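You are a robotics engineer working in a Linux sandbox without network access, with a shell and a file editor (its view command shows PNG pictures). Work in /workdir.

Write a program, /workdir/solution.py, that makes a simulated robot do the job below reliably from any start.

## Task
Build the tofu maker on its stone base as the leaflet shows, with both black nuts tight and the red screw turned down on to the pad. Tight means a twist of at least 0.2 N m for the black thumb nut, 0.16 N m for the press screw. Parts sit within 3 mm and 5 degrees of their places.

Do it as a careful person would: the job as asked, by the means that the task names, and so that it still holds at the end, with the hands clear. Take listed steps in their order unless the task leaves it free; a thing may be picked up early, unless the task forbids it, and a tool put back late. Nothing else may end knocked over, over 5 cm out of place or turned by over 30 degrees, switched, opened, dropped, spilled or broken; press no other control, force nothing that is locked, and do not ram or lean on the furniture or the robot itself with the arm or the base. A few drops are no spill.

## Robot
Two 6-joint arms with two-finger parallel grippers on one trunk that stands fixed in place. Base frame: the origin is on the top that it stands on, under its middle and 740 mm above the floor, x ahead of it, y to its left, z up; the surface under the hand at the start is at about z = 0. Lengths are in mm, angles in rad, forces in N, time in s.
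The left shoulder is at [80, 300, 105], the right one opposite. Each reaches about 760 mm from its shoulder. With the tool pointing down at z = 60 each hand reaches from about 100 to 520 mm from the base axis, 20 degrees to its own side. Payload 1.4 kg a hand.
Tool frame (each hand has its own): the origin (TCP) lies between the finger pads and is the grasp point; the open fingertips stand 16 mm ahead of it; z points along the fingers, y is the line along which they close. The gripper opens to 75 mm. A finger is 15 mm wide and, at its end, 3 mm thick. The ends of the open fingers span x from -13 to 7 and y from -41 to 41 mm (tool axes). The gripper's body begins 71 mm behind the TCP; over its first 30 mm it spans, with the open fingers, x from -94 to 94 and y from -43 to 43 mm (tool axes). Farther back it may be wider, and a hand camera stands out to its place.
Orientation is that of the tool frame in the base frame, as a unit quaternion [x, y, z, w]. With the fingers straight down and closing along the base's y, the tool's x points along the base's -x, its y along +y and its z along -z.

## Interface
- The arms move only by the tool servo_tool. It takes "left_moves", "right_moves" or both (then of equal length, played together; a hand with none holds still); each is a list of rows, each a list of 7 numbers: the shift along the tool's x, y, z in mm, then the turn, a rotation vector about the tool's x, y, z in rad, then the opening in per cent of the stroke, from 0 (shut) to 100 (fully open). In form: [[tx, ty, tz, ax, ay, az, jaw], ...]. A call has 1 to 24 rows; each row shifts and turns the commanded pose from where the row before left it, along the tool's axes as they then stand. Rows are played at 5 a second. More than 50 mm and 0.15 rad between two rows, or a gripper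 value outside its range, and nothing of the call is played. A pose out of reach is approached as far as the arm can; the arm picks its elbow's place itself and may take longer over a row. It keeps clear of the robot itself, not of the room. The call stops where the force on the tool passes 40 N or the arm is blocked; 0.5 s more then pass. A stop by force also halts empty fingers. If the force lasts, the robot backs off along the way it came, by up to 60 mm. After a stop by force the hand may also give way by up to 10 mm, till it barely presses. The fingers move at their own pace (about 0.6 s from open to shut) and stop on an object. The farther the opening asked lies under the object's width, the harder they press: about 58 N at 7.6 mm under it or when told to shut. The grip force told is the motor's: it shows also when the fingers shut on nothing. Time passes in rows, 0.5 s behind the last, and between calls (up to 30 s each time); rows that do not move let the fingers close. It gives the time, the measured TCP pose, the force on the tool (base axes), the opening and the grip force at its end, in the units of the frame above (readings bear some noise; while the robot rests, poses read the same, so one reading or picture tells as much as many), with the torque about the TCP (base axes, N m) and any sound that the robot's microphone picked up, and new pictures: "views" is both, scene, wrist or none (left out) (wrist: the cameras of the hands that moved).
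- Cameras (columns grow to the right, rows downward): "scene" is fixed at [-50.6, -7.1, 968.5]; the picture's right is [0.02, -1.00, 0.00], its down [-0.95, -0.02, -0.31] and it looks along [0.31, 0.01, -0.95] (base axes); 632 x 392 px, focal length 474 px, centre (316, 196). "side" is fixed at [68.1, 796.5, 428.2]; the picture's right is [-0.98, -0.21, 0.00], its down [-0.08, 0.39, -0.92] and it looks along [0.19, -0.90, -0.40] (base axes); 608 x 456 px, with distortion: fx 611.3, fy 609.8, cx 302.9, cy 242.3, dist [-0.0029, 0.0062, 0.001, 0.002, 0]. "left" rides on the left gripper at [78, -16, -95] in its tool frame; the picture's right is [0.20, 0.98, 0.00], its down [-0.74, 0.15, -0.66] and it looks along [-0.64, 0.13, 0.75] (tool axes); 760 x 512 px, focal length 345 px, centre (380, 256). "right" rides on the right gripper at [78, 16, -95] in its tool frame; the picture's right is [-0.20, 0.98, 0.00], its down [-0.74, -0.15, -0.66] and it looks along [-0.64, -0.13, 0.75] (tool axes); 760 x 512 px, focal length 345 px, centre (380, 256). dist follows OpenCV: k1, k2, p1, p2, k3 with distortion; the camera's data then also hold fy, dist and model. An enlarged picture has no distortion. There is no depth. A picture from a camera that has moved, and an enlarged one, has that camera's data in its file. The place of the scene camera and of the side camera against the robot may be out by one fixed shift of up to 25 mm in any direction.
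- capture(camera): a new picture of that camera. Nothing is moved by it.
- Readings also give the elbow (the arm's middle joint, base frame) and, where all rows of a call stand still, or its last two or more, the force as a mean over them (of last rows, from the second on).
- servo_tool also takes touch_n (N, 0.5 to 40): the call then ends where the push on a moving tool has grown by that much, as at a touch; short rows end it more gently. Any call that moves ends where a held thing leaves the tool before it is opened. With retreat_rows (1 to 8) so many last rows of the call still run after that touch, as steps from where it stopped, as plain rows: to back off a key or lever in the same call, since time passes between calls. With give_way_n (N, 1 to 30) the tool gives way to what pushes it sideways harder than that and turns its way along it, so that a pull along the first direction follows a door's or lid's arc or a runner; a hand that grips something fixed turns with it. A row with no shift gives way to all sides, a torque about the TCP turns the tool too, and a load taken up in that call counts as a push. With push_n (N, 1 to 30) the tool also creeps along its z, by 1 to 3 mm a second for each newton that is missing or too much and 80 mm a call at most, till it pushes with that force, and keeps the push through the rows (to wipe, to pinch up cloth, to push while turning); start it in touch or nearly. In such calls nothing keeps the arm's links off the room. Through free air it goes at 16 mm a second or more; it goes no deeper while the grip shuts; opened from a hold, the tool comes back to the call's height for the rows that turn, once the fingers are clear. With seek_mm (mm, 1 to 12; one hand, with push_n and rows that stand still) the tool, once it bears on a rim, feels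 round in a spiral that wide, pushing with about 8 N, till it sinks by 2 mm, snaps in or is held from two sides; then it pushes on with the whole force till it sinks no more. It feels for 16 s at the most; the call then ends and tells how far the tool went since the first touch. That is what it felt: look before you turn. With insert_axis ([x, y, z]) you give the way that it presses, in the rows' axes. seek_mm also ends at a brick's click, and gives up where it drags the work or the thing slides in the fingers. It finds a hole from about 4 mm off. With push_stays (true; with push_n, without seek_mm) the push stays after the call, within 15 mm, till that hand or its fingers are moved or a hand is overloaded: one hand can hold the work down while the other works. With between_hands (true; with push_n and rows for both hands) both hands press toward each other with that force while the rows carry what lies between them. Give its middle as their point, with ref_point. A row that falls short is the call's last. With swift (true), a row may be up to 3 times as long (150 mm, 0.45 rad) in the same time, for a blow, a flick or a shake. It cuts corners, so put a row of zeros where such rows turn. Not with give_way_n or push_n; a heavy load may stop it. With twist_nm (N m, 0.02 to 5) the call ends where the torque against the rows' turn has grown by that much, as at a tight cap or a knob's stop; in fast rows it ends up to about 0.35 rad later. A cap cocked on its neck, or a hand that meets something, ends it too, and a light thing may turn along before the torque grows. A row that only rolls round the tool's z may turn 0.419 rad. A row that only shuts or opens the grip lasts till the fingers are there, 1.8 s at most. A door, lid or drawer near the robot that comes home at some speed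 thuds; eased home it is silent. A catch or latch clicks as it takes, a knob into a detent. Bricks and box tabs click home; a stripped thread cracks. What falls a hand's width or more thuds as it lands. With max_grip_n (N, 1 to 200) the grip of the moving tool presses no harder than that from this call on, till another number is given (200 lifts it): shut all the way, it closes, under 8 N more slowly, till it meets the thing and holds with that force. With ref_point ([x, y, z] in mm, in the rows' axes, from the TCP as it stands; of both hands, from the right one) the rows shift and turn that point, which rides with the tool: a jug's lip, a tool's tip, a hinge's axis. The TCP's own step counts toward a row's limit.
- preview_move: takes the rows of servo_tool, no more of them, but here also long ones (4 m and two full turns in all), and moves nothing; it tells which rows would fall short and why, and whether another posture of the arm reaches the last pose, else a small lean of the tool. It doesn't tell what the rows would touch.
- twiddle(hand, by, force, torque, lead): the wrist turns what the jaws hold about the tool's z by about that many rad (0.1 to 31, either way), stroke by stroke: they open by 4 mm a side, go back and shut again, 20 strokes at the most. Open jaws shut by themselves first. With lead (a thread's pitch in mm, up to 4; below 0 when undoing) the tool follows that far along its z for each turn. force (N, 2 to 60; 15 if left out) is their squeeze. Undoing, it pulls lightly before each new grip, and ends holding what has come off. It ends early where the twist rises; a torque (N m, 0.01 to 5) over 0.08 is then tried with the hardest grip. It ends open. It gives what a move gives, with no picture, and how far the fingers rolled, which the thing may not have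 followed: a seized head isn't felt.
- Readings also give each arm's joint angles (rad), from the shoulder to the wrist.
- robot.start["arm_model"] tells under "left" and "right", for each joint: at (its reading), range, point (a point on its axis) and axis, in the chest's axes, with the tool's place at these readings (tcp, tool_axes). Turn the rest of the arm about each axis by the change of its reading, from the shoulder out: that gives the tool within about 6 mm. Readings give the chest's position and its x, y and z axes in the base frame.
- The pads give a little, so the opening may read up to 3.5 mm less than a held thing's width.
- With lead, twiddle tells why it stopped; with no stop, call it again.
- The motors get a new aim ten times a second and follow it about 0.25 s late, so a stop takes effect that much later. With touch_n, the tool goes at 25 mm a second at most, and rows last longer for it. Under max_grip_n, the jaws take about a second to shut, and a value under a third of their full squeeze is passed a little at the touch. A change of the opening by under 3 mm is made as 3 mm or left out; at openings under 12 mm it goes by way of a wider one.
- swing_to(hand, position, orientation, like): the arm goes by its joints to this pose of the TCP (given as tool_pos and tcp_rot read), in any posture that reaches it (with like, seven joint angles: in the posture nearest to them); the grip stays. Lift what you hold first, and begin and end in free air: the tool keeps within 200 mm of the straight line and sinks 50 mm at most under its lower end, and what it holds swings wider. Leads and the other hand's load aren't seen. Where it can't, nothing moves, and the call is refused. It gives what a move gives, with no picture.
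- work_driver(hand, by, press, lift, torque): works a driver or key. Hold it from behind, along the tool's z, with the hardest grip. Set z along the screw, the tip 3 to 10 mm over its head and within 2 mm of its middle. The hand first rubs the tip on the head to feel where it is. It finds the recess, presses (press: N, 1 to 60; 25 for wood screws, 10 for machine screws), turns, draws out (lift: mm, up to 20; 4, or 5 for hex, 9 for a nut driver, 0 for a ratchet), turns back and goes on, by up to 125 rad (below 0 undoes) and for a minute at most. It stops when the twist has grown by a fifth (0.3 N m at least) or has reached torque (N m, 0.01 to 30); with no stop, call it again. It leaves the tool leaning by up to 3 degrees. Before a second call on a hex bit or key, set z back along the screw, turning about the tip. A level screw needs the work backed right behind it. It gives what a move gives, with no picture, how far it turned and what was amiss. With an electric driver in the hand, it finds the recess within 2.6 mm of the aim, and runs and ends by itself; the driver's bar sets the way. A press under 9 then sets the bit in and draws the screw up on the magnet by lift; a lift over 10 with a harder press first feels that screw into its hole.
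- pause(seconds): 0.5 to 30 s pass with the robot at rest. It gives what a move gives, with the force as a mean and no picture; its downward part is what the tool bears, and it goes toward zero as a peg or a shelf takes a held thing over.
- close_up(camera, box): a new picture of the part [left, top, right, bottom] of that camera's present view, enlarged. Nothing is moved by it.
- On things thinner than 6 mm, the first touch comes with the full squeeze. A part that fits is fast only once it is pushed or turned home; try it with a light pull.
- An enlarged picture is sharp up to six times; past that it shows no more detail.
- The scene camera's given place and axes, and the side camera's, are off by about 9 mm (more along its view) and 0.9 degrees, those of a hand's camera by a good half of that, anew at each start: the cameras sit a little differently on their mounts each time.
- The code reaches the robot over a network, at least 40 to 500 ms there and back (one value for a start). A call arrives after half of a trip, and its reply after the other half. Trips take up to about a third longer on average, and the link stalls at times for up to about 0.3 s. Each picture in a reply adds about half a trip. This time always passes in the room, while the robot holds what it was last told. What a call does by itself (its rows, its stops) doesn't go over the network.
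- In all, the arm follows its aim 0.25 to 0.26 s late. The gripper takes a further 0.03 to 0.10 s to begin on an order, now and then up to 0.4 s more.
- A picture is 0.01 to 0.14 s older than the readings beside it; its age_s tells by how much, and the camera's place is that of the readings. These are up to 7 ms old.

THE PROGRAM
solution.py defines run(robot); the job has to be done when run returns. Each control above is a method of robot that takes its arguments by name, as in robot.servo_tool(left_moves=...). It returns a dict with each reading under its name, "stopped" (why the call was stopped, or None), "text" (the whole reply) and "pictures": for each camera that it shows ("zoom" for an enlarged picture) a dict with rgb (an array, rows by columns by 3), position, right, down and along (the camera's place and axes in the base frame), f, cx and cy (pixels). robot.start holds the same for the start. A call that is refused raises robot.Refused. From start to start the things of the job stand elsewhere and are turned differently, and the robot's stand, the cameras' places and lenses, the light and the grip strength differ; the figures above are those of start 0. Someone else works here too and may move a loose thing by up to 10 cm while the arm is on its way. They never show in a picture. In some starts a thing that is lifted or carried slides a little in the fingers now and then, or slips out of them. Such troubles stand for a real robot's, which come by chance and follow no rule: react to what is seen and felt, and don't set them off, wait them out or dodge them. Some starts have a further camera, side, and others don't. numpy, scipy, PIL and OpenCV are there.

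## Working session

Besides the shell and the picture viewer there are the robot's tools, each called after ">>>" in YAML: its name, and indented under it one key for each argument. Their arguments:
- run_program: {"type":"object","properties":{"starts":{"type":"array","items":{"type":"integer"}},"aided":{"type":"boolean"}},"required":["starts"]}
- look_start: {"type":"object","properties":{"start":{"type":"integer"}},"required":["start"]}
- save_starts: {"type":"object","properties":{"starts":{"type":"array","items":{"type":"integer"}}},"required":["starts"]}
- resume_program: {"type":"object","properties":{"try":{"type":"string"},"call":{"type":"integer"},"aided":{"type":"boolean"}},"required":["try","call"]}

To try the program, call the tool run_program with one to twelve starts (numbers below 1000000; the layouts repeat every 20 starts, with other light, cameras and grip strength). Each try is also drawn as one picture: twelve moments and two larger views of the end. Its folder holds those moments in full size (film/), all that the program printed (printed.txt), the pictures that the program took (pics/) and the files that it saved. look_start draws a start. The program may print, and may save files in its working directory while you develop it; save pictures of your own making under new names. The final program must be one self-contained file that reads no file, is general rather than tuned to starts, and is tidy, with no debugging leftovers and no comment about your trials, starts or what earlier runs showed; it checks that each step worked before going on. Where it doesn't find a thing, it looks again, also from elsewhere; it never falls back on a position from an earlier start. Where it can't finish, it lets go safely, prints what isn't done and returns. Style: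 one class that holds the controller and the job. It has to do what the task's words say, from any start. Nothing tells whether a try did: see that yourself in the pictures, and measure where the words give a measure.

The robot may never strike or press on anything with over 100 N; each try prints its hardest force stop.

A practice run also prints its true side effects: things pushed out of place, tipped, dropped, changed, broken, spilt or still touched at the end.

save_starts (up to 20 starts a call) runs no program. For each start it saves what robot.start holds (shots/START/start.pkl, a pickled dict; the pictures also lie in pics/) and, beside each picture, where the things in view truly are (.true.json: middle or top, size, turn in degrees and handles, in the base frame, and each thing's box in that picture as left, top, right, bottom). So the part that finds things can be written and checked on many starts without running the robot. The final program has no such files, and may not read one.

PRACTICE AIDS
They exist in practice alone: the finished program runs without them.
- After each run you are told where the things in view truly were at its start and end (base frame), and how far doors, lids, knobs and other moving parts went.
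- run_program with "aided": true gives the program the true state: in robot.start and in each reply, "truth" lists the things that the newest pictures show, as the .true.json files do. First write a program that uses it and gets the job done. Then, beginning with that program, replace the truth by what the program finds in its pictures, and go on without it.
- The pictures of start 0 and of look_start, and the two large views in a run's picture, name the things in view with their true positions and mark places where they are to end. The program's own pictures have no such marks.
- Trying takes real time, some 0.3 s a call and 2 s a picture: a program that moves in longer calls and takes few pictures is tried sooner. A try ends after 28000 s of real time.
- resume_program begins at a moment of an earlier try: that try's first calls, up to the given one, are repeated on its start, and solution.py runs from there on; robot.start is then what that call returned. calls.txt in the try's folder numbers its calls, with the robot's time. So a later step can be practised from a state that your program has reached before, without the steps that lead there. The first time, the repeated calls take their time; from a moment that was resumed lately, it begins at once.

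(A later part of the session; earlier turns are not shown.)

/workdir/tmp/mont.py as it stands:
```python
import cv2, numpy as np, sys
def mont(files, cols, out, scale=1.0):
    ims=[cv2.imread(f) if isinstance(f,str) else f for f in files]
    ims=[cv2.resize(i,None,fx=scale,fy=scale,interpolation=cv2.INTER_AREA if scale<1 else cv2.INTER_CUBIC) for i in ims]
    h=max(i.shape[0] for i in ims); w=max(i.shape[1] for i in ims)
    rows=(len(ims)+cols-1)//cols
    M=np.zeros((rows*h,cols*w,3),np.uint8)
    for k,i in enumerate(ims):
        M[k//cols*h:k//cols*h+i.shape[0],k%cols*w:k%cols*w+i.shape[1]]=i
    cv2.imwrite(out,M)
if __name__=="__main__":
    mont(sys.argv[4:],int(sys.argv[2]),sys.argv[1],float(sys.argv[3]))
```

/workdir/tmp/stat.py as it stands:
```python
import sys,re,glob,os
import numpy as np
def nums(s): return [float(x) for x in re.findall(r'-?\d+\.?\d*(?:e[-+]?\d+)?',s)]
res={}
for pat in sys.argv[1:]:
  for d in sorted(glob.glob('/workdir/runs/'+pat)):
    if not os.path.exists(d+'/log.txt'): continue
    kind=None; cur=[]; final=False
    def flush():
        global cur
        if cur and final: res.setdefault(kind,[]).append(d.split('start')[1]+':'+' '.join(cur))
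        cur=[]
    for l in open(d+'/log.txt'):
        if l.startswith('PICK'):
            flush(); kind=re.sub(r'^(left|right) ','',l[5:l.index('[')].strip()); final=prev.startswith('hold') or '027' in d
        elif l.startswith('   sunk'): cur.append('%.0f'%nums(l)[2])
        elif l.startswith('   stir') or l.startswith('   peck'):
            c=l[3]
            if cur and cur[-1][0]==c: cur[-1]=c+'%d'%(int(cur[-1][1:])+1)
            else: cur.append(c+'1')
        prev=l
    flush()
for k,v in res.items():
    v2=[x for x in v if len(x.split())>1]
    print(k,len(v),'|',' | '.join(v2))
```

>>> run_program:
  starts: [80,81,82,83,84,85,86,87,88,89,90,91]
  aided: true

```text
start 80: the program ran to its end; ended at 1713 s after 673 calls; force stops 0; side effects: none; picture: runs/030_start80/film.png
truly, at the start (base frame, mm): tofu maker base middle [345.0, 143.0, 88.0], turned -88.0 degrees; drain plate middle [265.0, -114.0, 6.0], turned -78.0 degrees; long mould wall middle [397.0, -263.0, 40.0], turned -8.0 degrees; short mould wall middle [409.0, -176.0, 40.0], turned -8.0 degrees; long mould wall middle [391.0, -306.0, 40.0], turned -8.0 degrees; short mould wall middle [403.0, -219.0, 40.0], turned -8.0 degrees; pressing board middle [181.0, 194.0, 20.0], turned -127.0 degrees; pressure pad middle [187.0, -120.0, 8.0], turned -113.0 degrees; cross beam middle [461.0, 176.0, 10.0], turned -91.0 degrees; black thumb nut middle [340.0, -32.0, 8.0], turned -119.0 degrees; black thumb nut middle [424.0, -75.0, 8.0], turned -83.0 degrees; press screw middle [293.0, 334.0, 41.0], turned -129.0 degrees; drying rack middle [400.0, -241.0, 10.0], turned -8.0 degrees; screw stand middle [293.0, 334.0, 16.0], turned -129.0 degrees; green leaf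 glass middle [305.0, 460.0, 38.0], turned -90.0 degrees; amber tea flask middle [210.0, 460.0, 33.0], turned -90.0 degrees
truly, at the end (base frame, mm): tofu maker base middle [345.0, 143.0, 88.0], turned -88.0 degrees; drain plate middle [344.0, 142.0, 38.0], turned 91.0 degrees; long mould wall middle [307.0, 141.0, 62.0], turned 92.0 degrees; short mould wall middle [342.0, 204.0, 62.0], turned -179.0 degrees; long mould wall middle [381.0, 143.0, 62.0], turned 92.0 degrees; short mould wall middle [346.0, 81.0, 62.0], turned -178.0 degrees; pressing board middle [344.0, 142.0, 100.0], turned -89.0 degrees; pressure pad middle [344.0, 143.0, 120.0], turned -122.0 degrees; cross beam middle [345.0, 143.0, 152.0], turned -89.0 degrees; black thumb nut middle [342.0, 251.0, 170.0], turned -88.0 degrees; black thumb nut middle [348.0, 35.0, 170.0], turned -73.0 degrees; press screw middle [345.0, 143.0, 163.0], turned -44.0 degrees; screw stand middle [290.0, 333.0, 16.0], turned -128.0 degrees; green leaf glass middle [305.0, 460.0, 38.0], turned -90.0 degrees; amber tea flask middle [210.0, 460.0, 33.0], turned -90.0 degrees; drying rack middle [400.0, -241.0, 10.0], turned -8.0 degrees
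the fingers do not get down round the pad; trying again
the fingers do not get down round the pad; trying again
the fingers do not get down round the beam; trying again
The tofu maker is built.

start 81: the program ran to its end; ended at 1547 s after 609 calls; force stops 0; side effects: none; picture: runs/030_start81/film.png
truly, at the start (base frame, mm): tofu maker base middle [331.0, 126.0, 88.0], turned -90.0 degrees; drain plate middle [260.0, -80.0, 6.0], turned -102.0 degrees; long mould wall middle [324.0, -277.0, 40.0], turned -2.0 degrees; short mould wall middle [327.0, -189.0, 40.0], turned -2.0 degrees; long mould wall middle [323.0, -321.0, 40.0], turned -2.0 degrees; short mould wall middle [325.0, -233.0, 40.0], turned -2.0 degrees; pressing board middle [185.0, 210.0, 20.0], turned -74.0 degrees; pressure pad middle [181.0, -17.0, 8.0], turned -82.0 degrees; cross beam middle [449.0, 133.0, 10.0], turned -89.0 degrees; black thumb nut middle [405.0, -52.0, 8.0], turned -109.0 degrees; black thumb nut middle [456.0, -91.0, 8.0], turned -97.0 degrees; press screw middle [365.0, 339.0, 41.0], turned -98.0 degrees; screw stand middle [365.0, 339.0, 16.0], turned -98.0 degrees; drying rack middle [325.0, -255.0, 10.0], turned -2.0 degrees; green leaf glass middle [305.0, 460.0, 38.0], turned -90.0 degrees; amber tea flask middle [210.0, 460.0, 33.0], turned -90.0 degrees
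truly, at the end (base frame, mm): tofu maker base middle [331.0, 126.0, 88.0], turned -90.0 degrees; drain plate middle [330.0, 126.0, 38.0], turned -91.0 degrees; long mould wall middle [293.0, 126.0, 62.0], turned 90.0 degrees; short mould wall middle [330.0, 186.0, 62.0], turned 180.0 degrees; long mould wall middle [367.0, 125.0, 62.0], turned 90.0 degrees; short mould wall middle [330.0, 64.0, 62.0], turned 180.0 degrees; pressing board middle [331.0, 126.0, 100.0], turned -91.0 degrees; pressure pad middle [331.0, 126.0, 120.0], turned -105.0 degrees; cross beam middle [330.0, 126.0, 152.0], turned -91.0 degrees; black thumb nut middle [332.0, 234.0, 170.0], turned 10.0 degrees; black thumb nut middle [330.0, 18.0, 170.0], turned -89.0 degrees; press screw middle [330.0, 126.0, 163.0], turned -48.0 degrees; green leaf glass middle [305.0, 460.0, 38.0], turned -90.0 degrees; screw stand middle [362.0, 338.0, 16.0], turned -98.0 degrees; amber tea flask middle [210.0, 460.0, 33.0], turned -90.0 degrees; drying rack middle [325.0, -255.0, 10.0], turned -2.0 degrees
The tofu maker is built.

start 82: the program ran to its end; ended at 329 s after 123 calls; force stops 0; side effects: none; picture: runs/030_start82/film.png
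truly, at the start (base frame, mm): tofu maker base middle [334.0, 134.0, 88.0], turned -97.0 degrees; drain plate middle [248.0, -87.0, 6.0], turned -92.0 degrees; long mould wall middle [237.0, -268.0, 40.0], turned -7.0 degrees; short mould wall middle [249.0, -181.0, 40.0], turned -7.0 degrees; long mould wall middle [232.0, -311.0, 40.0], turned -7.0 degrees; short mould wall middle [243.0, -224.0, 40.0], turned -7.0 degrees; pressing board middle [161.0, 127.0, 20.0], turned -105.0 degrees; pressure pad middle [147.0, -17.0, 8.0], turned -107.0 degrees; cross beam middle [447.0, 130.0, 10.0], turned -90.0 degrees; black thumb nut middle [425.0, -68.0, 8.0], turned -66.0 degrees; black thumb nut middle [312.0, -48.0, 8.0], turned -81.0 degrees; press screw middle [354.0, 335.0, 41.0], turned -100.0 degrees; screw stand middle [354.0, 335.0, 16.0], turned -100.0 degrees; drying rack middle [240.0, -246.0, 10.0], turned -7.0 degrees; green leaf glass middle [305.0, 460.0, 38.0], turned -90.0 degrees; amber tea flask middle [210.0, 460.0, 33.0], turned -90.0 degrees
truly, at the end (base frame, mm): tofu maker base middle [334.0, 134.0, 88.0], turned -97.0 degrees; drain plate middle [334.0, 134.0, 38.0], turned 83.0 degrees; long mould wall middle [298.0, 138.0, 62.0], turned 83.0 degrees; short mould wall middle [249.0, -181.0, 40.0], turned -7.0 degrees; long mould wall middle [148.0, -81.0, 30.0], turned 30.0 degrees; short mould wall middle [243.0, -224.0, 40.0], turned -7.0 degrees; pressing board middle [161.0, 127.0, 20.0], turned -105.0 degrees; pressure pad middle [147.0, -17.0, 8.0], turned -107.0 degrees; cross beam middle [447.0, 130.0, 10.0], turned -90.0 degrees; black thumb nut middle [425.0, -68.0, 8.0], turned -66.0 degrees; black thumb nut middle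 [312.0, -48.0, 8.0], turned -81.0 degrees; press screw middle [354.0, 335.0, 41.0], turned -100.0 degrees; green leaf glass middle [305.0, 460.0, 38.0], turned -90.0 degrees; screw stand middle [354.0, 335.0, 16.0], turned -100.0 degrees; amber tea flask middle [210.0, 460.0, 33.0], turned -90.0 degrees; drying rack middle [240.0, -246.0, 10.0], turned -7.0 degrees
the left arm finds no clear way; trying again
the left arm finds no clear way; trying again
the left arm finds no clear way; trying again
the left arm finds no clear way; trying again
the left arm finds no clear way; trying again
the left arm finds no clear way; trying again
the left arm finds no clear way; trying again
the left arm finds no clear way; giving up
Not done (too many mishaps): beam, board, long wall, short wall, short wall, screw, pad, nut, nut.

start 83: the program ran to its end; ended at 1521 s after 591 calls; force stops 0; side effects: none; picture: runs/030_start83/film.png
truly, at the start (base frame, mm): tofu maker base middle [333.0, 131.0, 88.0], turned -97.0 degrees; drain plate middle [301.0, -75.0, 6.0], turned -85.0 degrees; long mould wall middle [254.0, -268.0, 40.0], turned -15.0 degrees; short mould wall middle [277.0, -183.0, 40.0], turned -15.0 degrees; long mould wall middle [242.0, -310.0, 40.0], turned -15.0 degrees; short mould wall middle [265.0, -226.0, 40.0], turned -15.0 degrees; pressing board middle [178.0, 110.0, 20.0], turned -113.0 degrees; pressure pad middle [210.0, -69.0, 8.0], turned -61.0 degrees; cross beam middle [457.0, 112.0, 10.0], turned -94.0 degrees; black thumb nut middle [437.0, -67.0, 8.0], turned -83.0 degrees; black thumb nut middle [374.0, -72.0, 8.0], turned -103.0 degrees; press screw middle [292.0, 353.0, 41.0], turned -67.0 degrees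; screw stand middle [292.0, 353.0, 16.0], turned -67.0 degrees; drying rack middle [259.0, -247.0, 10.0], turned -15.0 degrees; green leaf glass middle [305.0, 460.0, 38.0], turned -90.0 degrees; amber tea flask middle [210.0, 460.0, 33.0], turned -90.0 degrees
truly, at the end (base frame, mm): tofu maker base middle [333.0, 131.0, 88.0], turned -97.0 degrees; drain plate middle [332.0, 130.0, 38.0], turned -97.0 degrees; long mould wall middle [296.0, 135.0, 62.0], turned 83.0 degrees; short mould wall middle [340.0, 191.0, 62.0], turned 173.0 degrees; long mould wall middle [369.0, 126.0, 62.0], turned 83.0 degrees; short mould wall middle [326.0, 70.0, 62.0], turned 173.0 degrees; pressing board middle [333.0, 130.0, 100.0], turned -97.0 degrees; pressure pad middle [332.0, 131.0, 120.0], turned 6.0 degrees; cross beam middle [332.0, 131.0, 152.0], turned -98.0 degrees; black thumb nut middle [319.0, 24.0, 170.0], turned -81.0 degrees; black thumb nut middle [346.0, 238.0, 170.0], turned -47.0 degrees; press screw middle [332.0, 131.0, 163.0], turned -96.0 degrees; screw stand middle [289.0, 353.0, 16.0], turned -67.0 degrees; green leaf glass middle [305.0, 460.0, 38.0], turned -90.0 degrees; amber tea flask middle [210.0, 460.0, 33.0], turned -90.0 degrees; drying rack middle [259.0, -247.0, 10.0], turned -15.0 degrees
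The tofu maker is built.

start 84: the program ran to its end; ended at 109 s after 35 calls; force stops 0; side effects: none; picture: runs/030_start84/film.png
truly, at the start (base frame, mm): tofu maker base middle [341.0, 132.0, 88.0], turned -89.0 degrees; drain plate middle [271.0, -80.0, 6.0], turned -90.0 degrees; long mould wall middle [234.0, -258.0, 40.0], turned 0.0 degrees; short mould wall middle [234.0, -170.0, 40.0], turned 0.0 degrees; long mould wall middle [234.0, -302.0, 40.0], turned 0.0 degrees; short mould wall middle [234.0, -214.0, 40.0], turned 0.0 degrees; pressing board middle [169.0, 125.0, 20.0], turned -80.0 degrees; pressure pad middle [180.0, -81.0, 8.0], turned -117.0 degrees; cross beam middle [447.0, 130.0, 10.0], turned -90.0 degrees; black thumb nut middle [427.0, -30.0, 8.0], turned -98.0 degrees; black thumb nut middle [422.0, -100.0, 8.0], turned -70.0 degrees; press screw middle [176.0, 264.0, 41.0], turned -110.0 degrees; drying rack middle [234.0, -236.0, 10.0], turned 0.0 degrees; green leaf glass middle [305.0, 460.0, 38.0], turned -90.0 degrees; screw stand middle [176.0, 264.0, 16.0], turned -110.0 degrees; amber tea flask middle [210.0, 460.0, 33.0], turned -90.0 degrees
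truly, at the end (base frame, mm): tofu maker base middle [341.0, 132.0, 88.0], turned -89.0 degrees; drain plate middle [151.0, -21.0, 6.0], turned -150.0 degrees; long mould wall middle [234.0, -258.0, 40.0], turned 0.0 degrees; short mould wall middle [234.0, -170.0, 40.0], turned 0.0 degrees; long mould wall middle [234.0, -302.0, 40.0], turned 0.0 degrees; short mould wall middle [234.0, -214.0, 40.0], turned 0.0 degrees; pressing board middle [169.0, 125.0, 20.0], turned -80.0 degrees; pressure pad middle [180.0, -81.0, 8.0], turned -117.0 degrees; cross beam middle [447.0, 130.0, 10.0], turned -90.0 degrees; black thumb nut middle [427.0, -30.0, 8.0], turned -98.0 degrees; black thumb nut middle [422.0, -100.0, 8.0], turned -70.0 degrees; press screw middle [176.0, 264.0, 41.0], turned -110.0 degrees; green leaf glass middle [305.0, 460.0, 38.0], turned -90.0 degrees; amber tea flask middle [210.0, 460.0, 33.0], turned -90.0 degrees; screw stand middle [176.0, 264.0, 16.0], turned -110.0 degrees; drying rack middle [234.0, -236.0, 10.0], turned 0.0 degrees
the left arm finds no clear way; trying again
the left arm finds no clear way; trying again
the left arm finds no clear way; trying again
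the left arm finds no clear way; trying again
the left arm finds no clear way; trying again
the left arm finds no clear way; trying again
the left arm finds no clear way; trying again
the left arm finds no clear way; giving up
Not done (too many mishaps): beam, board, plate, long wall, long wall, short wall, short wall, screw, pad, nut, nut.

start 85: the program ran to its end; ended at 1674 s after 658 calls; force stops 0; side effects: none; picture: runs/030_start85/film.png
truly, at the start (base frame, mm): tofu maker base middle [329.0, 131.0, 88.0], turned -95.0 degrees; drain plate middle [216.0, -99.0, 6.0], turned -104.0 degrees; long mould wall middle [395.0, -271.0, 40.0], turned 4.0 degrees; short mould wall middle [390.0, -183.0, 40.0], turned 4.0 degrees; long mould wall middle [398.0, -315.0, 40.0], turned 4.0 degrees; short mould wall middle [393.0, -227.0, 40.0], turned 4.0 degrees; pressing board middle [164.0, 146.0, 20.0], turned -62.0 degrees; pressure pad middle [133.0, -47.0, 8.0], turned -73.0 degrees; cross beam middle [452.0, 125.0, 10.0], turned -91.0 degrees; black thumb nut middle [414.0, -57.0, 8.0], turned -60.0 degrees; black thumb nut middle [332.0, -41.0, 8.0], turned -61.0 degrees; press screw middle [223.0, 342.0, 41.0], turned -123.0 degrees; drying rack middle [394.0, -249.0, 10.0], turned 4.0 degrees; screw stand middle [223.0, 342.0, 16.0], turned -123.0 degrees; green leaf glass middle [305.0, 460.0, 38.0], turned -90.0 degrees; amber tea flask middle [210.0, 460.0, 33.0], turned -90.0 degrees
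truly, at the end (base frame, mm): tofu maker base middle [329.0, 131.0, 88.0], turned -95.0 degrees; drain plate middle [328.0, 130.0, 38.0], turned -95.0 degrees; long mould wall middle [292.0, 134.0, 62.0], turned 86.0 degrees; short mould wall middle [333.0, 192.0, 62.0], turned 175.0 degrees; long mould wall middle [365.0, 128.0, 62.0], turned 86.0 degrees; short mould wall middle [323.0, 70.0, 62.0], turned 175.0 degrees; pressing board middle [328.0, 132.0, 100.0], turned -95.0 degrees; pressure pad middle [329.0, 133.0, 120.0], turned -80.0 degrees; cross beam middle [328.0, 132.0, 152.0], turned -95.0 degrees; black thumb nut middle [319.0, 23.0, 170.0], turned -56.0 degrees; black thumb nut middle [338.0, 239.0, 170.0], turned 132.0 degrees; press screw middle [328.0, 132.0, 163.0], turned -167.0 degrees; green leaf glass middle [305.0, 460.0, 38.0], turned -90.0 degrees; screw stand middle [217.0, 343.0, 16.0], turned -126.0 degrees; amber tea flask middle [210.0, 460.0, 33.0], turned -90.0 degrees; drying rack middle [394.0, -249.0, 10.0], turned 4.0 degrees
the fingers do not get down round the nut; trying again
The tofu maker is built.

start 86: the program ran to its end; ended at 1636 s after 642 calls; force stops 0; side effects: none; picture: runs/030_start86/film.png
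truly, at the start (base frame, mm): tofu maker base middle [339.0, 141.0, 88.0], turned -94.0 degrees; drain plate middle [293.0, -84.0, 6.0], turned -87.0 degrees; long mould wall middle [243.0, -269.0, 40.0], turned -13.0 degrees; short mould wall middle [262.0, -183.0, 40.0], turned -13.0 degrees; long mould wall middle [233.0, -312.0, 40.0], turned -13.0 degrees; short mould wall middle [253.0, -226.0, 40.0], turned -13.0 degrees; pressing board middle [191.0, 89.0, 20.0], turned -114.0 degrees; pressure pad middle [172.0, -58.0, 8.0], turned -62.0 degrees; cross beam middle [460.0, 119.0, 10.0], turned -88.0 degrees; black thumb nut middle [377.0, -52.0, 8.0], turned -106.0 degrees; black thumb nut middle [430.0, -124.0, 8.0], turned -107.0 degrees; press screw middle [176.0, 263.0, 41.0], turned -60.0 degrees; drying rack middle [248.0, -247.0, 10.0], turned -13.0 degrees; green leaf glass middle [305.0, 460.0, 38.0], turned -90.0 degrees; screw stand middle [176.0, 263.0, 16.0], turned -60.0 degrees; amber tea flask middle [210.0, 460.0, 33.0], turned -90.0 degrees
truly, at the end (base frame, mm): tofu maker base middle [339.0, 141.0, 88.0], turned -94.0 degrees; drain plate middle [339.0, 140.0, 38.0], turned -94.0 degrees; long mould wall middle [302.0, 143.0, 62.0], turned -94.0 degrees; short mould wall middle [343.0, 201.0, 62.0], turned 176.0 degrees; long mould wall middle [375.0, 138.0, 62.0], turned 86.0 degrees; short mould wall middle [335.0, 79.0, 62.0], turned 176.0 degrees; pressing board middle [339.0, 140.0, 100.0], turned 86.0 degrees; pressure pad middle [339.0, 140.0, 120.0], turned -89.0 degrees; cross beam middle [339.0, 140.0, 152.0], turned -94.0 degrees; black thumb nut middle [346.0, 249.0, 170.0], turned -92.0 degrees; black thumb nut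 middle [332.0, 33.0, 170.0], turned -70.0 degrees; press screw middle [339.0, 140.0, 163.0], turned -47.0 degrees; green leaf glass middle [305.0, 460.0, 38.0], turned -90.0 degrees; amber tea flask middle [210.0, 460.0, 33.0], turned -90.0 degrees; drying rack middle [248.0, -247.0, 10.0], turned -13.0 degrees; screw stand middle [175.0, 260.0, 16.0], turned -60.0 degrees
the plate is not seen where it was; trying again
the fingers do not get down round the nut; trying again
the screw is not seen where it was; trying again
The tofu maker is built.

start 87: the program ran to its end; ended at 1838 s after 657 calls; force stops 0; side effects: none; picture: runs/030_start87/film.png
truly, at the start (base frame, mm): tofu maker base middle [332.0, 128.0, 88.0], turned -93.0 degrees; drain plate middle [212.0, -36.0, 6.0], turned -87.0 degrees; long mould wall middle [333.0, -264.0, 40.0], turned 14.0 degrees; short mould wall middle [312.0, -179.0, 40.0], turned 14.0 degrees; long mould wall middle [344.0, -307.0, 40.0], turned 14.0 degrees; short mould wall middle [323.0, -222.0, 40.0], turned 14.0 degrees; pressing board middle [180.0, 185.0, 20.0], turned -84.0 degrees; pressure pad middle [118.0, 33.0, 8.0], turned -74.0 degrees; cross beam middle [444.0, 194.0, 10.0], turned -94.0 degrees; black thumb nut middle [451.0, -52.0, 8.0], turned -78.0 degrees; black thumb nut middle [339.0, -42.0, 8.0], turned -101.0 degrees; press screw middle [362.0, 341.0, 41.0], turned -102.0 degrees; screw stand middle [362.0, 341.0, 16.0], turned -102.0 degrees; drying rack middle [328.0, -243.0, 10.0], turned 14.0 degrees; green leaf glass middle [305.0, 460.0, 38.0], turned -90.0 degrees; tofu maker leaflet middle [595.0, -125.0, 133.0], turned -89.0 degrees
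truly, at the end (base frame, mm): tofu maker base middle [332.0, 128.0, 88.0], turned -93.0 degrees; drain plate middle [331.0, 127.0, 38.0], turned -93.0 degrees; long mould wall middle [295.0, 129.0, 62.0], turned 87.0 degrees; short mould wall middle [335.0, 188.0, 62.0], turned 177.0 degrees; long mould wall middle [368.0, 125.0, 62.0], turned 87.0 degrees; short mould wall middle [328.0, 66.0, 62.0], turned 177.0 degrees; pressing board middle [331.0, 128.0, 100.0], turned 87.0 degrees; pressure pad middle [330.0, 127.0, 120.0], turned 0.0 degrees; cross beam middle [332.0, 127.0, 152.0], turned -93.0 degrees; black thumb nut middle [327.0, 20.0, 170.0], turned -88.0 degrees; black thumb nut middle [337.0, 235.0, 170.0], turned 53.0 degrees; press screw middle [332.0, 127.0, 163.0], turned -48.0 degrees; green leaf glass middle [305.0, 460.0, 38.0], turned -90.0 degrees; screw stand middle [360.0, 340.0, 16.0], turned -101.0 degrees; amber tea flask middle [210.0, 460.0, 33.0], turned -90.0 degrees; drying rack middle [328.0, -243.0, 10.0], turned 14.0 degrees
the fingers do not get down round the nut; trying again
the fingers do not get down round the nut; trying again
The tofu maker is built.

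start 88: the program ran to its end; ended at 1660 s after 619 calls; force stops 0; side effects: none; picture: runs/030_start88/film.png
truly, at the start (base frame, mm): tofu maker base middle [332.0, 145.0, 88.0], turned -97.0 degrees; drain plate middle [187.0, -85.0, 6.0], turned -72.0 degrees; long mould wall middle [367.0, -253.0, 40.0], turned 3.0 degrees; short mould wall middle [363.0, -165.0, 40.0], turned 3.0 degrees; long mould wall middle [369.0, -297.0, 40.0], turned 3.0 degrees; short mould wall middle [365.0, -209.0, 40.0], turned 3.0 degrees; pressing board middle [194.0, 75.0, 20.0], turned -100.0 degrees; pressure pad middle [90.0, 27.0, 8.0], turned -67.0 degrees; cross beam middle [447.0, 130.0, 10.0], turned -90.0 degrees; black thumb nut middle [321.0, -47.0, 8.0], turned -72.0 degrees; black thumb nut middle [380.0, -84.0, 8.0], turned -56.0 degrees; press screw middle [402.0, 341.0, 41.0], turned -83.0 degrees; screw stand middle [402.0, 341.0, 16.0], turned -83.0 degrees; drying rack middle [366.0, -231.0, 10.0], turned 3.0 degrees; green leaf glass middle [305.0, 460.0, 38.0], turned -90.0 degrees; amber tea flask middle [210.0, 460.0, 33.0], turned -90.0 degrees
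truly, at the end (base frame, mm): tofu maker base middle [332.0, 145.0, 88.0], turned -97.0 degrees; drain plate middle [332.0, 145.0, 38.0], turned -97.0 degrees; long mould wall middle [295.0, 149.0, 62.0], turned -96.0 degrees; short mould wall middle [338.0, 206.0, 62.0], turned -6.0 degrees; long mould wall middle [368.0, 141.0, 62.0], turned -96.0 degrees; short mould wall middle [326.0, 85.0, 62.0], turned -6.0 degrees; pressing board middle [332.0, 145.0, 100.0], turned 83.0 degrees; pressure pad middle [332.0, 144.0, 120.0], turned -102.0 degrees; cross beam middle [331.0, 144.0, 152.0], turned -97.0 degrees; black thumb nut middle [345.0, 252.0, 170.0], turned -44.0 degrees; black thumb nut middle [319.0, 38.0, 170.0], turned -31.0 degrees; press screw middle [331.0, 144.0, 163.0], turned -44.0 degrees; green leaf glass middle [305.0, 460.0, 38.0], turned -90.0 degrees; amber tea flask middle [210.0, 460.0, 33.0], turned -90.0 degrees; screw stand middle [400.0, 340.0, 16.0], turned -83.0 degrees; drying rack middle [366.0, -232.0, 10.0], turned 3.0 degrees
the plate is not seen where it was; trying again
The tofu maker is built.

start 89: the program ran to its end; ended at 1427 s after 556 calls; force stops 0; side effects: none; picture: runs/030_start89/film.png
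truly, at the start (base frame, mm): tofu maker base middle [338.0, 152.0, 88.0], turned -92.0 degrees; drain plate middle [282.0, -81.0, 6.0], turned -93.0 degrees; long mould wall middle [239.0, -274.0, 40.0], turned -2.0 degrees; short mould wall middle [242.0, -186.0, 40.0], turned -2.0 degrees; long mould wall middle [237.0, -318.0, 40.0], turned -2.0 degrees; short mould wall middle [241.0, -230.0, 40.0], turned -2.0 degrees; pressing board middle [181.0, 135.0, 20.0], turned -115.0 degrees; pressure pad middle [214.0, -44.0, 8.0], turned -57.0 degrees; cross beam middle [450.0, 112.0, 10.0], turned -91.0 degrees; black thumb nut middle [420.0, -72.0, 8.0], turned -83.0 degrees; black thumb nut middle [359.0, -55.0, 8.0], turned -69.0 degrees; press screw middle [292.0, 348.0, 41.0], turned -118.0 degrees; screw stand middle [292.0, 348.0, 16.0], turned -118.0 degrees; drying rack middle [240.0, -252.0, 10.0], turned -2.0 degrees; green leaf glass middle [305.0, 460.0, 38.0], turned -90.0 degrees; pale upper shelf middle [270.0, 552.0, 7.0], turned 0.0 degrees
truly, at the end (base frame, mm): tofu maker base middle [337.0, 152.0, 88.0], turned -92.0 degrees; drain plate middle [338.0, 151.0, 38.0], turned -92.0 degrees; long mould wall middle [302.0, 153.0, 62.0], turned 88.0 degrees; short mould wall middle [341.0, 213.0, 62.0], turned 178.0 degrees; long mould wall middle [375.0, 150.0, 62.0], turned -92.0 degrees; short mould wall middle [336.0, 91.0, 62.0], turned 178.0 degrees; pressing board middle [338.0, 151.0, 100.0], turned -91.0 degrees; pressure pad middle [338.0, 151.0, 120.0], turned -83.0 degrees; cross beam middle [337.0, 152.0, 152.0], turned -92.0 degrees; black thumb nut middle [333.0, 44.0, 170.0], turned -64.0 degrees; black thumb nut middle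 [341.0, 260.0, 170.0], turned 4.0 degrees; press screw middle [337.0, 152.0, 163.0], turned -103.0 degrees; screw stand middle [289.0, 347.0, 16.0], turned -120.0 degrees; green leaf glass middle [305.0, 460.0, 38.0], turned -90.0 degrees; amber tea flask middle [210.0, 460.0, 33.0], turned -90.0 degrees; drying rack middle [240.0, -253.0, 10.0], turned -2.0 degrees
The tofu maker is built.

start 90: the program ran to its end; ended at 1468 s after 580 calls; force stops 0; side effects: none; picture: runs/030_start90/film.png
truly, at the start (base frame, mm): tofu maker base middle [349.0, 130.0, 88.0], turned -90.0 degrees; drain plate middle [224.0, -18.0, 6.0], turned -90.0 degrees; long mould wall middle [316.0, -269.0, 40.0], turned 5.0 degrees; short mould wall middle [307.0, -182.0, 40.0], turned 5.0 degrees; long mould wall middle [320.0, -313.0, 40.0], turned 5.0 degrees; short mould wall middle [311.0, -226.0, 40.0], turned 5.0 degrees; pressing board middle [216.0, 187.0, 20.0], turned -84.0 degrees; pressure pad middle [160.0, -8.0, 8.0], turned -70.0 degrees; cross beam middle [447.0, 130.0, 10.0], turned -90.0 degrees; black thumb nut middle [439.0, -38.0, 8.0], turned -86.0 degrees; black thumb nut middle [293.0, -69.0, 8.0], turned -81.0 degrees; press screw middle [329.0, 346.0, 41.0], turned -76.0 degrees; screw stand middle [329.0, 346.0, 16.0], turned -76.0 degrees; drying rack middle [313.0, -248.0, 10.0], turned 5.0 degrees; green leaf glass middle [305.0, 460.0, 38.0], turned -90.0 degrees; pale upper shelf middle [270.0, 552.0, 7.0], turned 0.0 degrees
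truly, at the end (base frame, mm): tofu maker base middle [348.0, 131.0, 88.0], turned -90.0 degrees; drain plate middle [348.0, 131.0, 38.0], turned -90.0 degrees; long mould wall middle [312.0, 131.0, 62.0], turned 90.0 degrees; short mould wall middle [348.0, 192.0, 62.0], turned 179.0 degrees; long mould wall middle [386.0, 130.0, 62.0], turned 90.0 degrees; short mould wall middle [349.0, 69.0, 62.0], turned 179.0 degrees; pressing board middle [349.0, 131.0, 100.0], turned -90.0 degrees; pressure pad middle [349.0, 132.0, 120.0], turned -87.0 degrees; cross beam middle [348.0, 131.0, 152.0], turned -90.0 degrees; black thumb nut middle [349.0, 239.0, 170.0], turned -79.0 degrees; black thumb nut middle [348.0, 23.0, 170.0], turned -38.0 degrees; press screw middle [348.0, 131.0, 163.0], turned -45.0 degrees; screw stand middle [328.0, 345.0, 16.0], turned -76.0 degrees; green leaf glass middle [305.0, 460.0, 38.0], turned -90.0 degrees; amber tea flask middle [210.0, 460.0, 33.0], turned -90.0 degrees; drying rack middle [313.0, -248.0, 10.0], turned 6.0 degrees
the screw is not seen where it was; trying again
The tofu maker is built.

start 91: the program ran to its end; ended at 1807 s after 619 calls; force stops 0; side effects: none; picture: runs/030_start91/film.png
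truly, at the start (base frame, mm): tofu maker base middle [339.0, 149.0, 88.0], turned -89.0 degrees; drain plate middle [301.0, -72.0, 6.0], turned -82.0 degrees; long mould wall middle [279.0, -270.0, 40.0], turned 12.0 degrees; short mould wall middle [261.0, -184.0, 40.0], turned 12.0 degrees; long mould wall middle [288.0, -313.0, 40.0], turned 12.0 degrees; short mould wall middle [270.0, -227.0, 40.0], turned 12.0 degrees; pressing board middle [166.0, 137.0, 20.0], turned -115.0 degrees; pressure pad middle [154.0, -35.0, 8.0], turned -121.0 degrees; cross beam middle [448.0, 153.0, 10.0], turned -88.0 degrees; black thumb nut middle [449.0, -19.0, 8.0], turned -80.0 degrees; black thumb nut middle [404.0, -91.0, 8.0], turned -82.0 degrees; press screw middle [240.0, 328.0, 41.0], turned -83.0 degrees; drying rack middle [275.0, -249.0, 10.0], turned 12.0 degrees; screw stand middle [239.0, 328.0, 16.0], turned -83.0 degrees; green leaf glass middle [305.0, 460.0, 38.0], turned -90.0 degrees; amber tea flask middle [210.0, 460.0, 33.0], turned -90.0 degrees
truly, at the end (base frame, mm): tofu maker base middle [339.0, 149.0, 88.0], turned -89.0 degrees; drain plate middle [339.0, 149.0, 38.0], turned -89.0 degrees; long mould wall middle [301.0, 148.0, 62.0], turned 91.0 degrees; short mould wall middle [337.0, 209.0, 62.0], turned -179.0 degrees; long mould wall middle [375.0, 149.0, 62.0], turned 91.0 degrees; short mould wall middle [340.0, 87.0, 62.0], turned -179.0 degrees; pressing board middle [339.0, 149.0, 100.0], turned -88.0 degrees; pressure pad middle [338.0, 148.0, 120.0], turned -132.0 degrees; cross beam middle [339.0, 150.0, 152.0], turned -89.0 degrees; black thumb nut middle [337.0, 257.0, 170.0], turned -50.0 degrees; black thumb nut middle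 [341.0, 41.0, 170.0], turned -43.0 degrees; press screw middle [339.0, 150.0, 163.0], turned -103.0 degrees; green leaf glass middle [305.0, 460.0, 38.0], turned -90.0 degrees; screw stand middle [236.0, 328.0, 16.0], turned -83.0 degrees; amber tea flask middle [210.0, 460.0, 33.0], turned -90.0 degrees; drying rack middle [275.0, -249.0, 10.0], turned 12.0 degrees
The tofu maker is built.
```

>>> resume_program:
  try: "029_start72"
  call: 382

```text
start 72: the program ran to its end; ended at 938 s after 4 calls; force stops 0; side effects: none; picture: runs/031_start72/film.png
truly, at the start (base frame, mm): tofu maker base middle [336.0, 150.0, 88.0], turned -93.0 degrees; drain plate middle [280.0, -64.0, 6.0], turned -93.0 degrees; long mould wall middle [276.0, -262.0, 40.0], turned 4.0 degrees; short mould wall middle [270.0, -174.0, 40.0], turned 4.0 degrees; long mould wall middle [278.0, -306.0, 40.0], turned 4.0 degrees; short mould wall middle [273.0, -218.0, 40.0], turned 4.0 degrees; pressing board middle [189.0, 175.0, 20.0], turned -103.0 degrees; pressure pad middle [202.0, -107.0, 8.0], turned -92.0 degrees; cross beam middle [447.0, 130.0, 10.0], turned -90.0 degrees; black thumb nut middle [363.0, -57.0, 8.0], turned -64.0 degrees; black thumb nut middle [411.0, -91.0, 8.0], turned -90.0 degrees; press screw middle [164.0, 298.0, 41.0], turned -93.0 degrees; drying rack middle [274.0, -240.0, 10.0], turned 4.0 degrees; green leaf glass middle [305.0, 460.0, 38.0], turned -90.0 degrees; screw stand middle [164.0, 298.0, 16.0], turned -93.0 degrees; tofu maker leaflet middle [577.0, -75.0, 133.0], turned -90.0 degrees
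truly, at the end (base frame, mm): tofu maker base middle [336.0, 150.0, 88.0], turned -93.0 degrees; long mould wall middle [299.0, 153.0, 62.0], turned 86.0 degrees; short mould wall middle [340.0, 212.0, 62.0], turned 177.0 degrees; long mould wall middle [373.0, 149.0, 62.0], turned -94.0 degrees; short mould wall middle [332.0, 90.0, 62.0], turned 176.0 degrees; pressing board middle [336.0, 152.0, 100.0], turned -93.0 degrees; pressure pad middle [336.0, 153.0, 120.0], turned -117.0 degrees; cross beam middle [336.0, 150.0, 152.0], turned -93.0 degrees; black thumb nut middle [343.0, 258.0, 170.0], turned -30.0 degrees; black thumb nut middle [411.0, -91.0, 8.0], turned -90.0 degrees; press screw middle [164.0, 298.0, 41.0], turned -93.0 degrees; tofu maker leaflet middle [577.0, -75.0, 133.0], turned -90.0 degrees; drying rack middle [274.0, -240.0, 10.0], turned 4.0 degrees
```

```bash
cd /workdir && ls runs/031_start72/pics && python3 tmp/stat.py '030*' && grep -h -B9 "do not get down" runs/030_start{80,85,86,87}/log.txt | grep -E "left at|TROUBLE" | cut -c1-130 | awk '/TROUBLE/{print prev2; print prev; print} {prev2=prev; prev=$0}'
```

```text
436_left.json
436_left.png
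437_zoom.json
437_zoom.png
438_scene.json
438_scene.png
439_side.json
439_side.png
440_right.json
440_right.png
plate 11 | 
long wall 21 | 80:8 s9 1 | 80:7 s5 -0 | 81:8 s6 0 | 83:8 s2 -0 | 85:8 s5 0 | 86:13 s3 1 | 86:6 s5 -0 | 87:8 s5 -0 | 87:8 s9 -0 | 90:8 s9 0 | 91:7 s9 -0
short wall 20 | 80:29 s2 3 | 81:12 s2 3 | 83:28 s2 4 | 85:28 s2 2 | 86:28 s1 -0 | 88:30 s4 30 s1 2 | 89:12 s4 4 | 91:30 s4 4
board 10 | 86:12 s5 -0
pad 10 | 
beam 10 | 83:19 s2 1
nut 20 | 80:14 s1 8 | 81:14 s2 8
screw 10 | 80:35 s20 18 s1 10 | 81:31 s1 8 | 83:34 s9 9 | 86:34 s4 24 s1 18 s1 9 | 87:34 s6 10 | 90:22 s2 10 | 91:34 s9 10
#295 left at [ 188.2 -117.4   24.5] miss [ 1.  -2.6 -4.6  0.1 -0.1  0.1] F [-0.9  4.5 -0.3]
#296 left at [ 189.2 -120.1   25.2] miss [-0.4 -0.7 -5.1  0.5  0.3 -0. ] F [-1.2  5.8 -1.4]
TROUBLE 296 the fingers do not get down round the pad
#306 left at [ 188.4 -121.7   26. ] miss [ 1.   1.4 -5.6  1.  -0.1  0.1] F [-1.3  6.  -1.4]
#307 left at [ 190.3 -118.7   24.6] miss [-0.8 -0.7 -4.9  0.4  0.4 -0. ] F [-1.4  2.9 -0.2]
TROUBLE 307 the fingers do not get down round the pad
#338 left at [464.6 145.6  25.1] miss [-1.7  1.3 -5.4  0.5  1.1  0. ] F [0.6 1.  0. ]
#339 left at [462.6 146.4  24.9] miss [ 0.1  0.2 -4.9  0.1  0.7  0. ] F [-3.1 -0.1 -0.5]
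TROUBLE 339 the fingers do not get down round the beam
#476 left at [411.7 -55.6  28.4] miss [-0.7 -0.2 -6.5  0.7  0.5  0. ] F [-1.4  1.9 -0.4]
#477 left at [409.8 -54.5  27.7] miss [ 1.1 -1.3 -5.8  0.1  0.3  0. ] F [-1.8  3.6  0.6]
TROUBLE 477 the fingers do not get down round the nut
#429 left at [ 428.4 -120.5   26.3] miss [ 0.5 -0.4 -4.7  0.2  0.3  0.2] F [-0.5  1.5  1.1]
#430 left at [ 429.5 -121.5   26.2] miss [-0.4  0.4 -3.9  0.4  0.4 -0. ] F [-1.7  1.4  1.8]
TROUBLE 430 the fingers do not get down round the nut
#451 left at [448.1 -48.9  25.9] miss [-0.2 -0.5 -4.3  0.2  0.4 -0. ] F [ 0.7 -0.2 -0.2]
#452 left at [447.9 -50.   26.2] miss [ 0.3  0.4 -3.9  0.4  0.2  0.2] F [-1.9  3.  -0.3]
TROUBLE 452 the fingers do not get down round the nut
#462 left at [447.6 -49.2  17.1] miss [ 0.2 -1.2  4.3 -0.4 -0.5  0.1] F [ 2.9 -2.1  2.9]
#463 left at [447.7 -50.3  17.3] miss [ 0.4  0.6  4.4 -0.2 -0.3 -0.2] F [ 2.6 -1.8 -0.4]
TROUBLE 463 the fingers do not get down round the nut
```

```bash
cd /workdir && python3 tmp/mont.py /tmp/m.png 2 1.0 runs/031_start72/pics/437_zoom.png runs/031_start72/pics/439_side.png runs/031_start72/pics/440_right.png runs/031_start72/pics/436_left.png; sed -n '/INSTALL pad/,/TROUBLE 307/p' runs/030_start80/log.txt | grep -E "left at|hold" | cut -c1-130 | head -30; grep -E "^#4(4[6-9]|5[0-9]|6[0-9]|7[0-2]) " runs/030_start87/log.txt | cut -c1-130
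```

```text
hold pad 3.3 [ 0.  0. 20.] 10 46
#290 left at [326.5 157.3 218.4] miss [ 0.5 -0.4 -0.2  0.1 -0.1 -0.4] F [-4.3  1.5 -3.5]
#291 left at [ 192.9 -123.1  221.8] miss [-3.3  2.9 -3.5  0.6  0.4 -0.3] F [-2.9  8.4 -6.2]
#292 left at [ 188.2 -121.    70.9] miss [ 1.9  1.4 -1.5 -0.  -0.2  0.1] F [ 1.2 -6.2  0.9]
#293 left at [ 189.5 -120.2   47. ] miss [-0.  -0.2 -1.5  0.5  0.2 -0.1] F [ 0.5 -4.3  0.9]
#294 left at [ 189.6 -121.1   26.2] miss [ 0.3  0.9 -6.   1.1  0.2 -0. ] F [0.3 0.9 1.6]
#295 left at [ 188.2 -117.4   24.5] miss [ 1.  -2.6 -4.6  0.1 -0.1  0.1] F [-0.9  4.5 -0.3]
#296 left at [ 189.2 -120.1   25.2] miss [-0.4 -0.7 -5.1  0.5  0.3 -0. ] F [-1.2  5.8 -1.4]
#297 left at [ 190.4 -121.2  229.6] miss [-2.3  0.6 -4.7  0.3  0.2 -0. ] F [ 0.6 -3.1  4.2]
#298 left at [287.1 366.2 221.2] miss [ 3.   3.8  3.7 -0.5  1.   0.2] F [2.8 0.1 2.9]
hold pad 3.2 [ 0.  0. 20.] 10 46
#301 left at [ 191.6 -120.3  222.6] miss [-1.8  1.1 -1.5  0.3  0.  -0.2] F [ 1.2 -0.1  0.7]
#302 left at [ 188.3 -121.8   66.7] miss [ 1.7  3.3  2.4  0.7 -0.2  0.4] F [ 1.5 -4.6  0.7]
#303 left at [ 192.7 -119.9   47.7] miss [-2.9 -0.2 -2.2  0.2  0.1 -0.3] F [ 0.3 -2.2  1.5]
#304 left at [ 191.8 -118.7   44.9] miss [-1.9 -0.6  0.2  0.3  0.1 -0.1] F [ 0.6 -1.5  1. ]
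#305 left at [ 188.9 -122.1   26.1] miss [ 0.9  2.6 -6.1  1.   0.4  0.2] F [-0.1  0.1  1.9]
#306 left at [ 188.4 -121.7   26. ] miss [ 1.   1.4 -5.6  1.  -0.1  0.1] F [-1.3  6.  -1.4]
#307 left at [ 190.3 -118.7   24.6] miss [-0.8 -0.7 -4.9  0.4  0.4 -0. ] F [-1.4  2.9 -0.2]
hold pad 3.2 [ 0.  0. 20.] 10 46
#312 left at [ 190.5 -118.8  225.8] miss [-0.8 -0.8 -2.9  0.4 -0.1  0.1] F [ 0.2  2.  -1. ]
#313 left at [ 186.8 -124.    69.7] miss [ 2.8  4.6 -0.4  0.4 -0.1  0.3] F [ 1.1 -3.9  1.3]
#314 left at [ 191.8 -119.8   44.6] miss [-2.1 -0.3  0.6  0.1  0.1 -0.1] F [ 1.  -4.7  0.4]
#315 left at [ 188.3 -120.7   24.2] miss [ 1.4  1.2 -3.9  0.6 -0.1 -0. ] F [ 0.5 -1.1  2. ]
#316 left at [ 188.8 -118.7   22.2] miss [ 0.7 -1.1 -2.3  0.2  0.1 -0. ] F [-1.6  1.5 -0.4]
#317 left at [ 190.8 -119.1   23.2] miss [-0.9 -0.5 -3.2  0.3 -0.  -0.1] F [-1.5  3.2 -1.2]
#319 left at [ 192.5 -117.9   52.7] miss [-0.7 -1.   5.3 -0.5 -0.4 -0.1] F [-0.5  0.7 -3.1]
#320 left at [ 196.5 -117.7  230.3] miss [-2.9  0.2  2.2 -0.3  0.1 -0.3] F [ 2.3 -7.9  4.9]
#321 left at [346.3 144.7 231.6] miss [ 0.  -0.3  1.   0.2 -0.  -0.1] F [ 1.3 -1.6  0.3]
#322 left at [345.  143.4 159. ] miss [ 1.6  0.8 -1.2  0.4  0.1  0.2] F [ 1.6 -2.6  1. ]
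#323 left at [345.3 143.7 145. ] miss [ 0.8  0.1  2.6  0.  -0.1  0.1] F [ 1.3 -0.5  1.1]
#446 left at [280.8 236.4 223. ] miss [-1.4 -0.4 -0.9 -0.3  0.5 -1. ] F [ 2.6 -1.4  2.7]
#447 left at [453.7 -48.  225.1] miss [-6.  -1.7 -2.5  0.3  0.6 -0.4] F [-4.4  5.3 -3.3]
#448 left at [448.2 -50.   63.5] miss [ 0.9  1.4  7.3 -0.6 -0.5 -0.2] F [ 3.1 -3.3 -0.4]
#449 left at [448.3 -48.6  44.5] miss [-0.4 -1.1  2.6 -0.  -0.  -0. ] F [ 6.  -5.1  0.8]
#450 left at [449.  -49.6  26.4] miss [-0.9 -0.5 -3.9  0.5  0.5 -0.1] F [ 2.2 -1.9  1.2]
#451 left at [448.1 -48.9  25.9] miss [-0.2 -0.5 -4.3  0.2  0.4 -0. ] F [ 0.7 -0.2 -0.2]
#452 left at [447.9 -50.   26.2] miss [ 0.3  0.4 -3.9  0.4  0.2  0.2] F [-1.9  3.  -0.3]
#453 left at [447.7 -47.9 157.5] miss [-0.6 -3.4  1.  -0.4  0.  -0.1] F [ 8.3 -8.8  3.8]
#454 left at [388.3 -30.8 159.5] miss [-1.5  0.5 -1.2  0.1 -0.1 -0.5] F [-1.   1.8 -2. ]
#455 left at [389.1 -31.1 109. ] miss [-1.7 -0.1 -0.6  0.1  0.1 -0.1] F [ 0.1  0.2 -0.1]
#456 left at [387.  -29.7 165.5] miss [ 1.1 -2.1 -6.5  0.8  0.6  0.4] F [ 0.6 -0.2  0.8]
#457 left at [449.6 -47.3 164.4] miss [-2.  -2.3 -5.4  0.4  0.5 -0.1] F [-4.3  4.  -2.1]
#458 left at [447.4 -47.8  70.1] miss [ 0.2 -1.8  1.8 -0.4  0.1 -0.4] F [ 4.9 -3.9  1.1]
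#459 left at [448.3 -49.9  51.9] miss [-0.8 -0.6 -4.4 -0.2  0.4 -0.2] F [-0.6 -0.6  2.1]
#460 left at [447.7 -49.4  44.6] miss [ 0.3 -0.2  2.2  0.3  0.   0.1] F [ 0.6 -0.5  1.5]
#461 left at [448.8 -49.5  26.8] miss [-0.6 -0.3 -4.8  0.3  0.2 -0.2] F [ 0.2 -0.3  2.1]
#462 left at [447.6 -49.2  17.1] miss [ 0.2 -1.2  4.3 -0.4 -0.5  0.1] F [ 2.9 -2.1  2.9]
#463 left at [447.7 -50.3  17.3] miss [ 0.4  0.6  4.4 -0.2 -0.3 -0.2] F [ 2.6 -1.8 -0.4]
#464 left at [448.7 -49.8 153.6] miss [-1.8 -1.5  5.1 -0.6 -0.2 -0.1] F [ 6.2 -6.4  4. ]
#465 left at [387.5 -31.9 158. ] miss [-0.4  1.6  0.9  0.  -0.1 -0.2] F [ 2.2 -1.6  0.7]
#466 left at [388.  -30.9 109.2] miss [-0.6  0.5 -0.3 -0.1  0.1 -0.1] F [ 5.2 -4.9  1.6]
#467 left at [387.4 -30.9 161.8] miss [-0.2 -0.7 -2.6  0.2  0.3  0.3] F [-5.5  6.6 -5.4]
#468 left at [447.8 -49.3 160.9] miss [-0.3 -0.5 -1.7 -0.  -0.2  0.1] F [-5.   4.3 -3. ]
#469 left at [447.9 -50.1  73.6] miss [-0.4  0.3 -1.6  0.1  0.6 -0.5] F [ 3.7 -3.6  1.6]
#470 left at [447.4 -50.1  50.1] miss [ 0.3  0.1 -2.9  0.1  0.1  0.4] F [-0.1  0.   0.9]
#471 left at [447.1 -49.6  24.4] miss [ 0.8 -0.4 -2.5  0.1  0.2 -0.1] F [0.5 0.6 1.1]
#472 left at [448.1 -50.1  22.7] miss [-0.3 -0.1 -0.5  0.1  0.1  0. ] F [-4.5  3.5 -1. ]
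```

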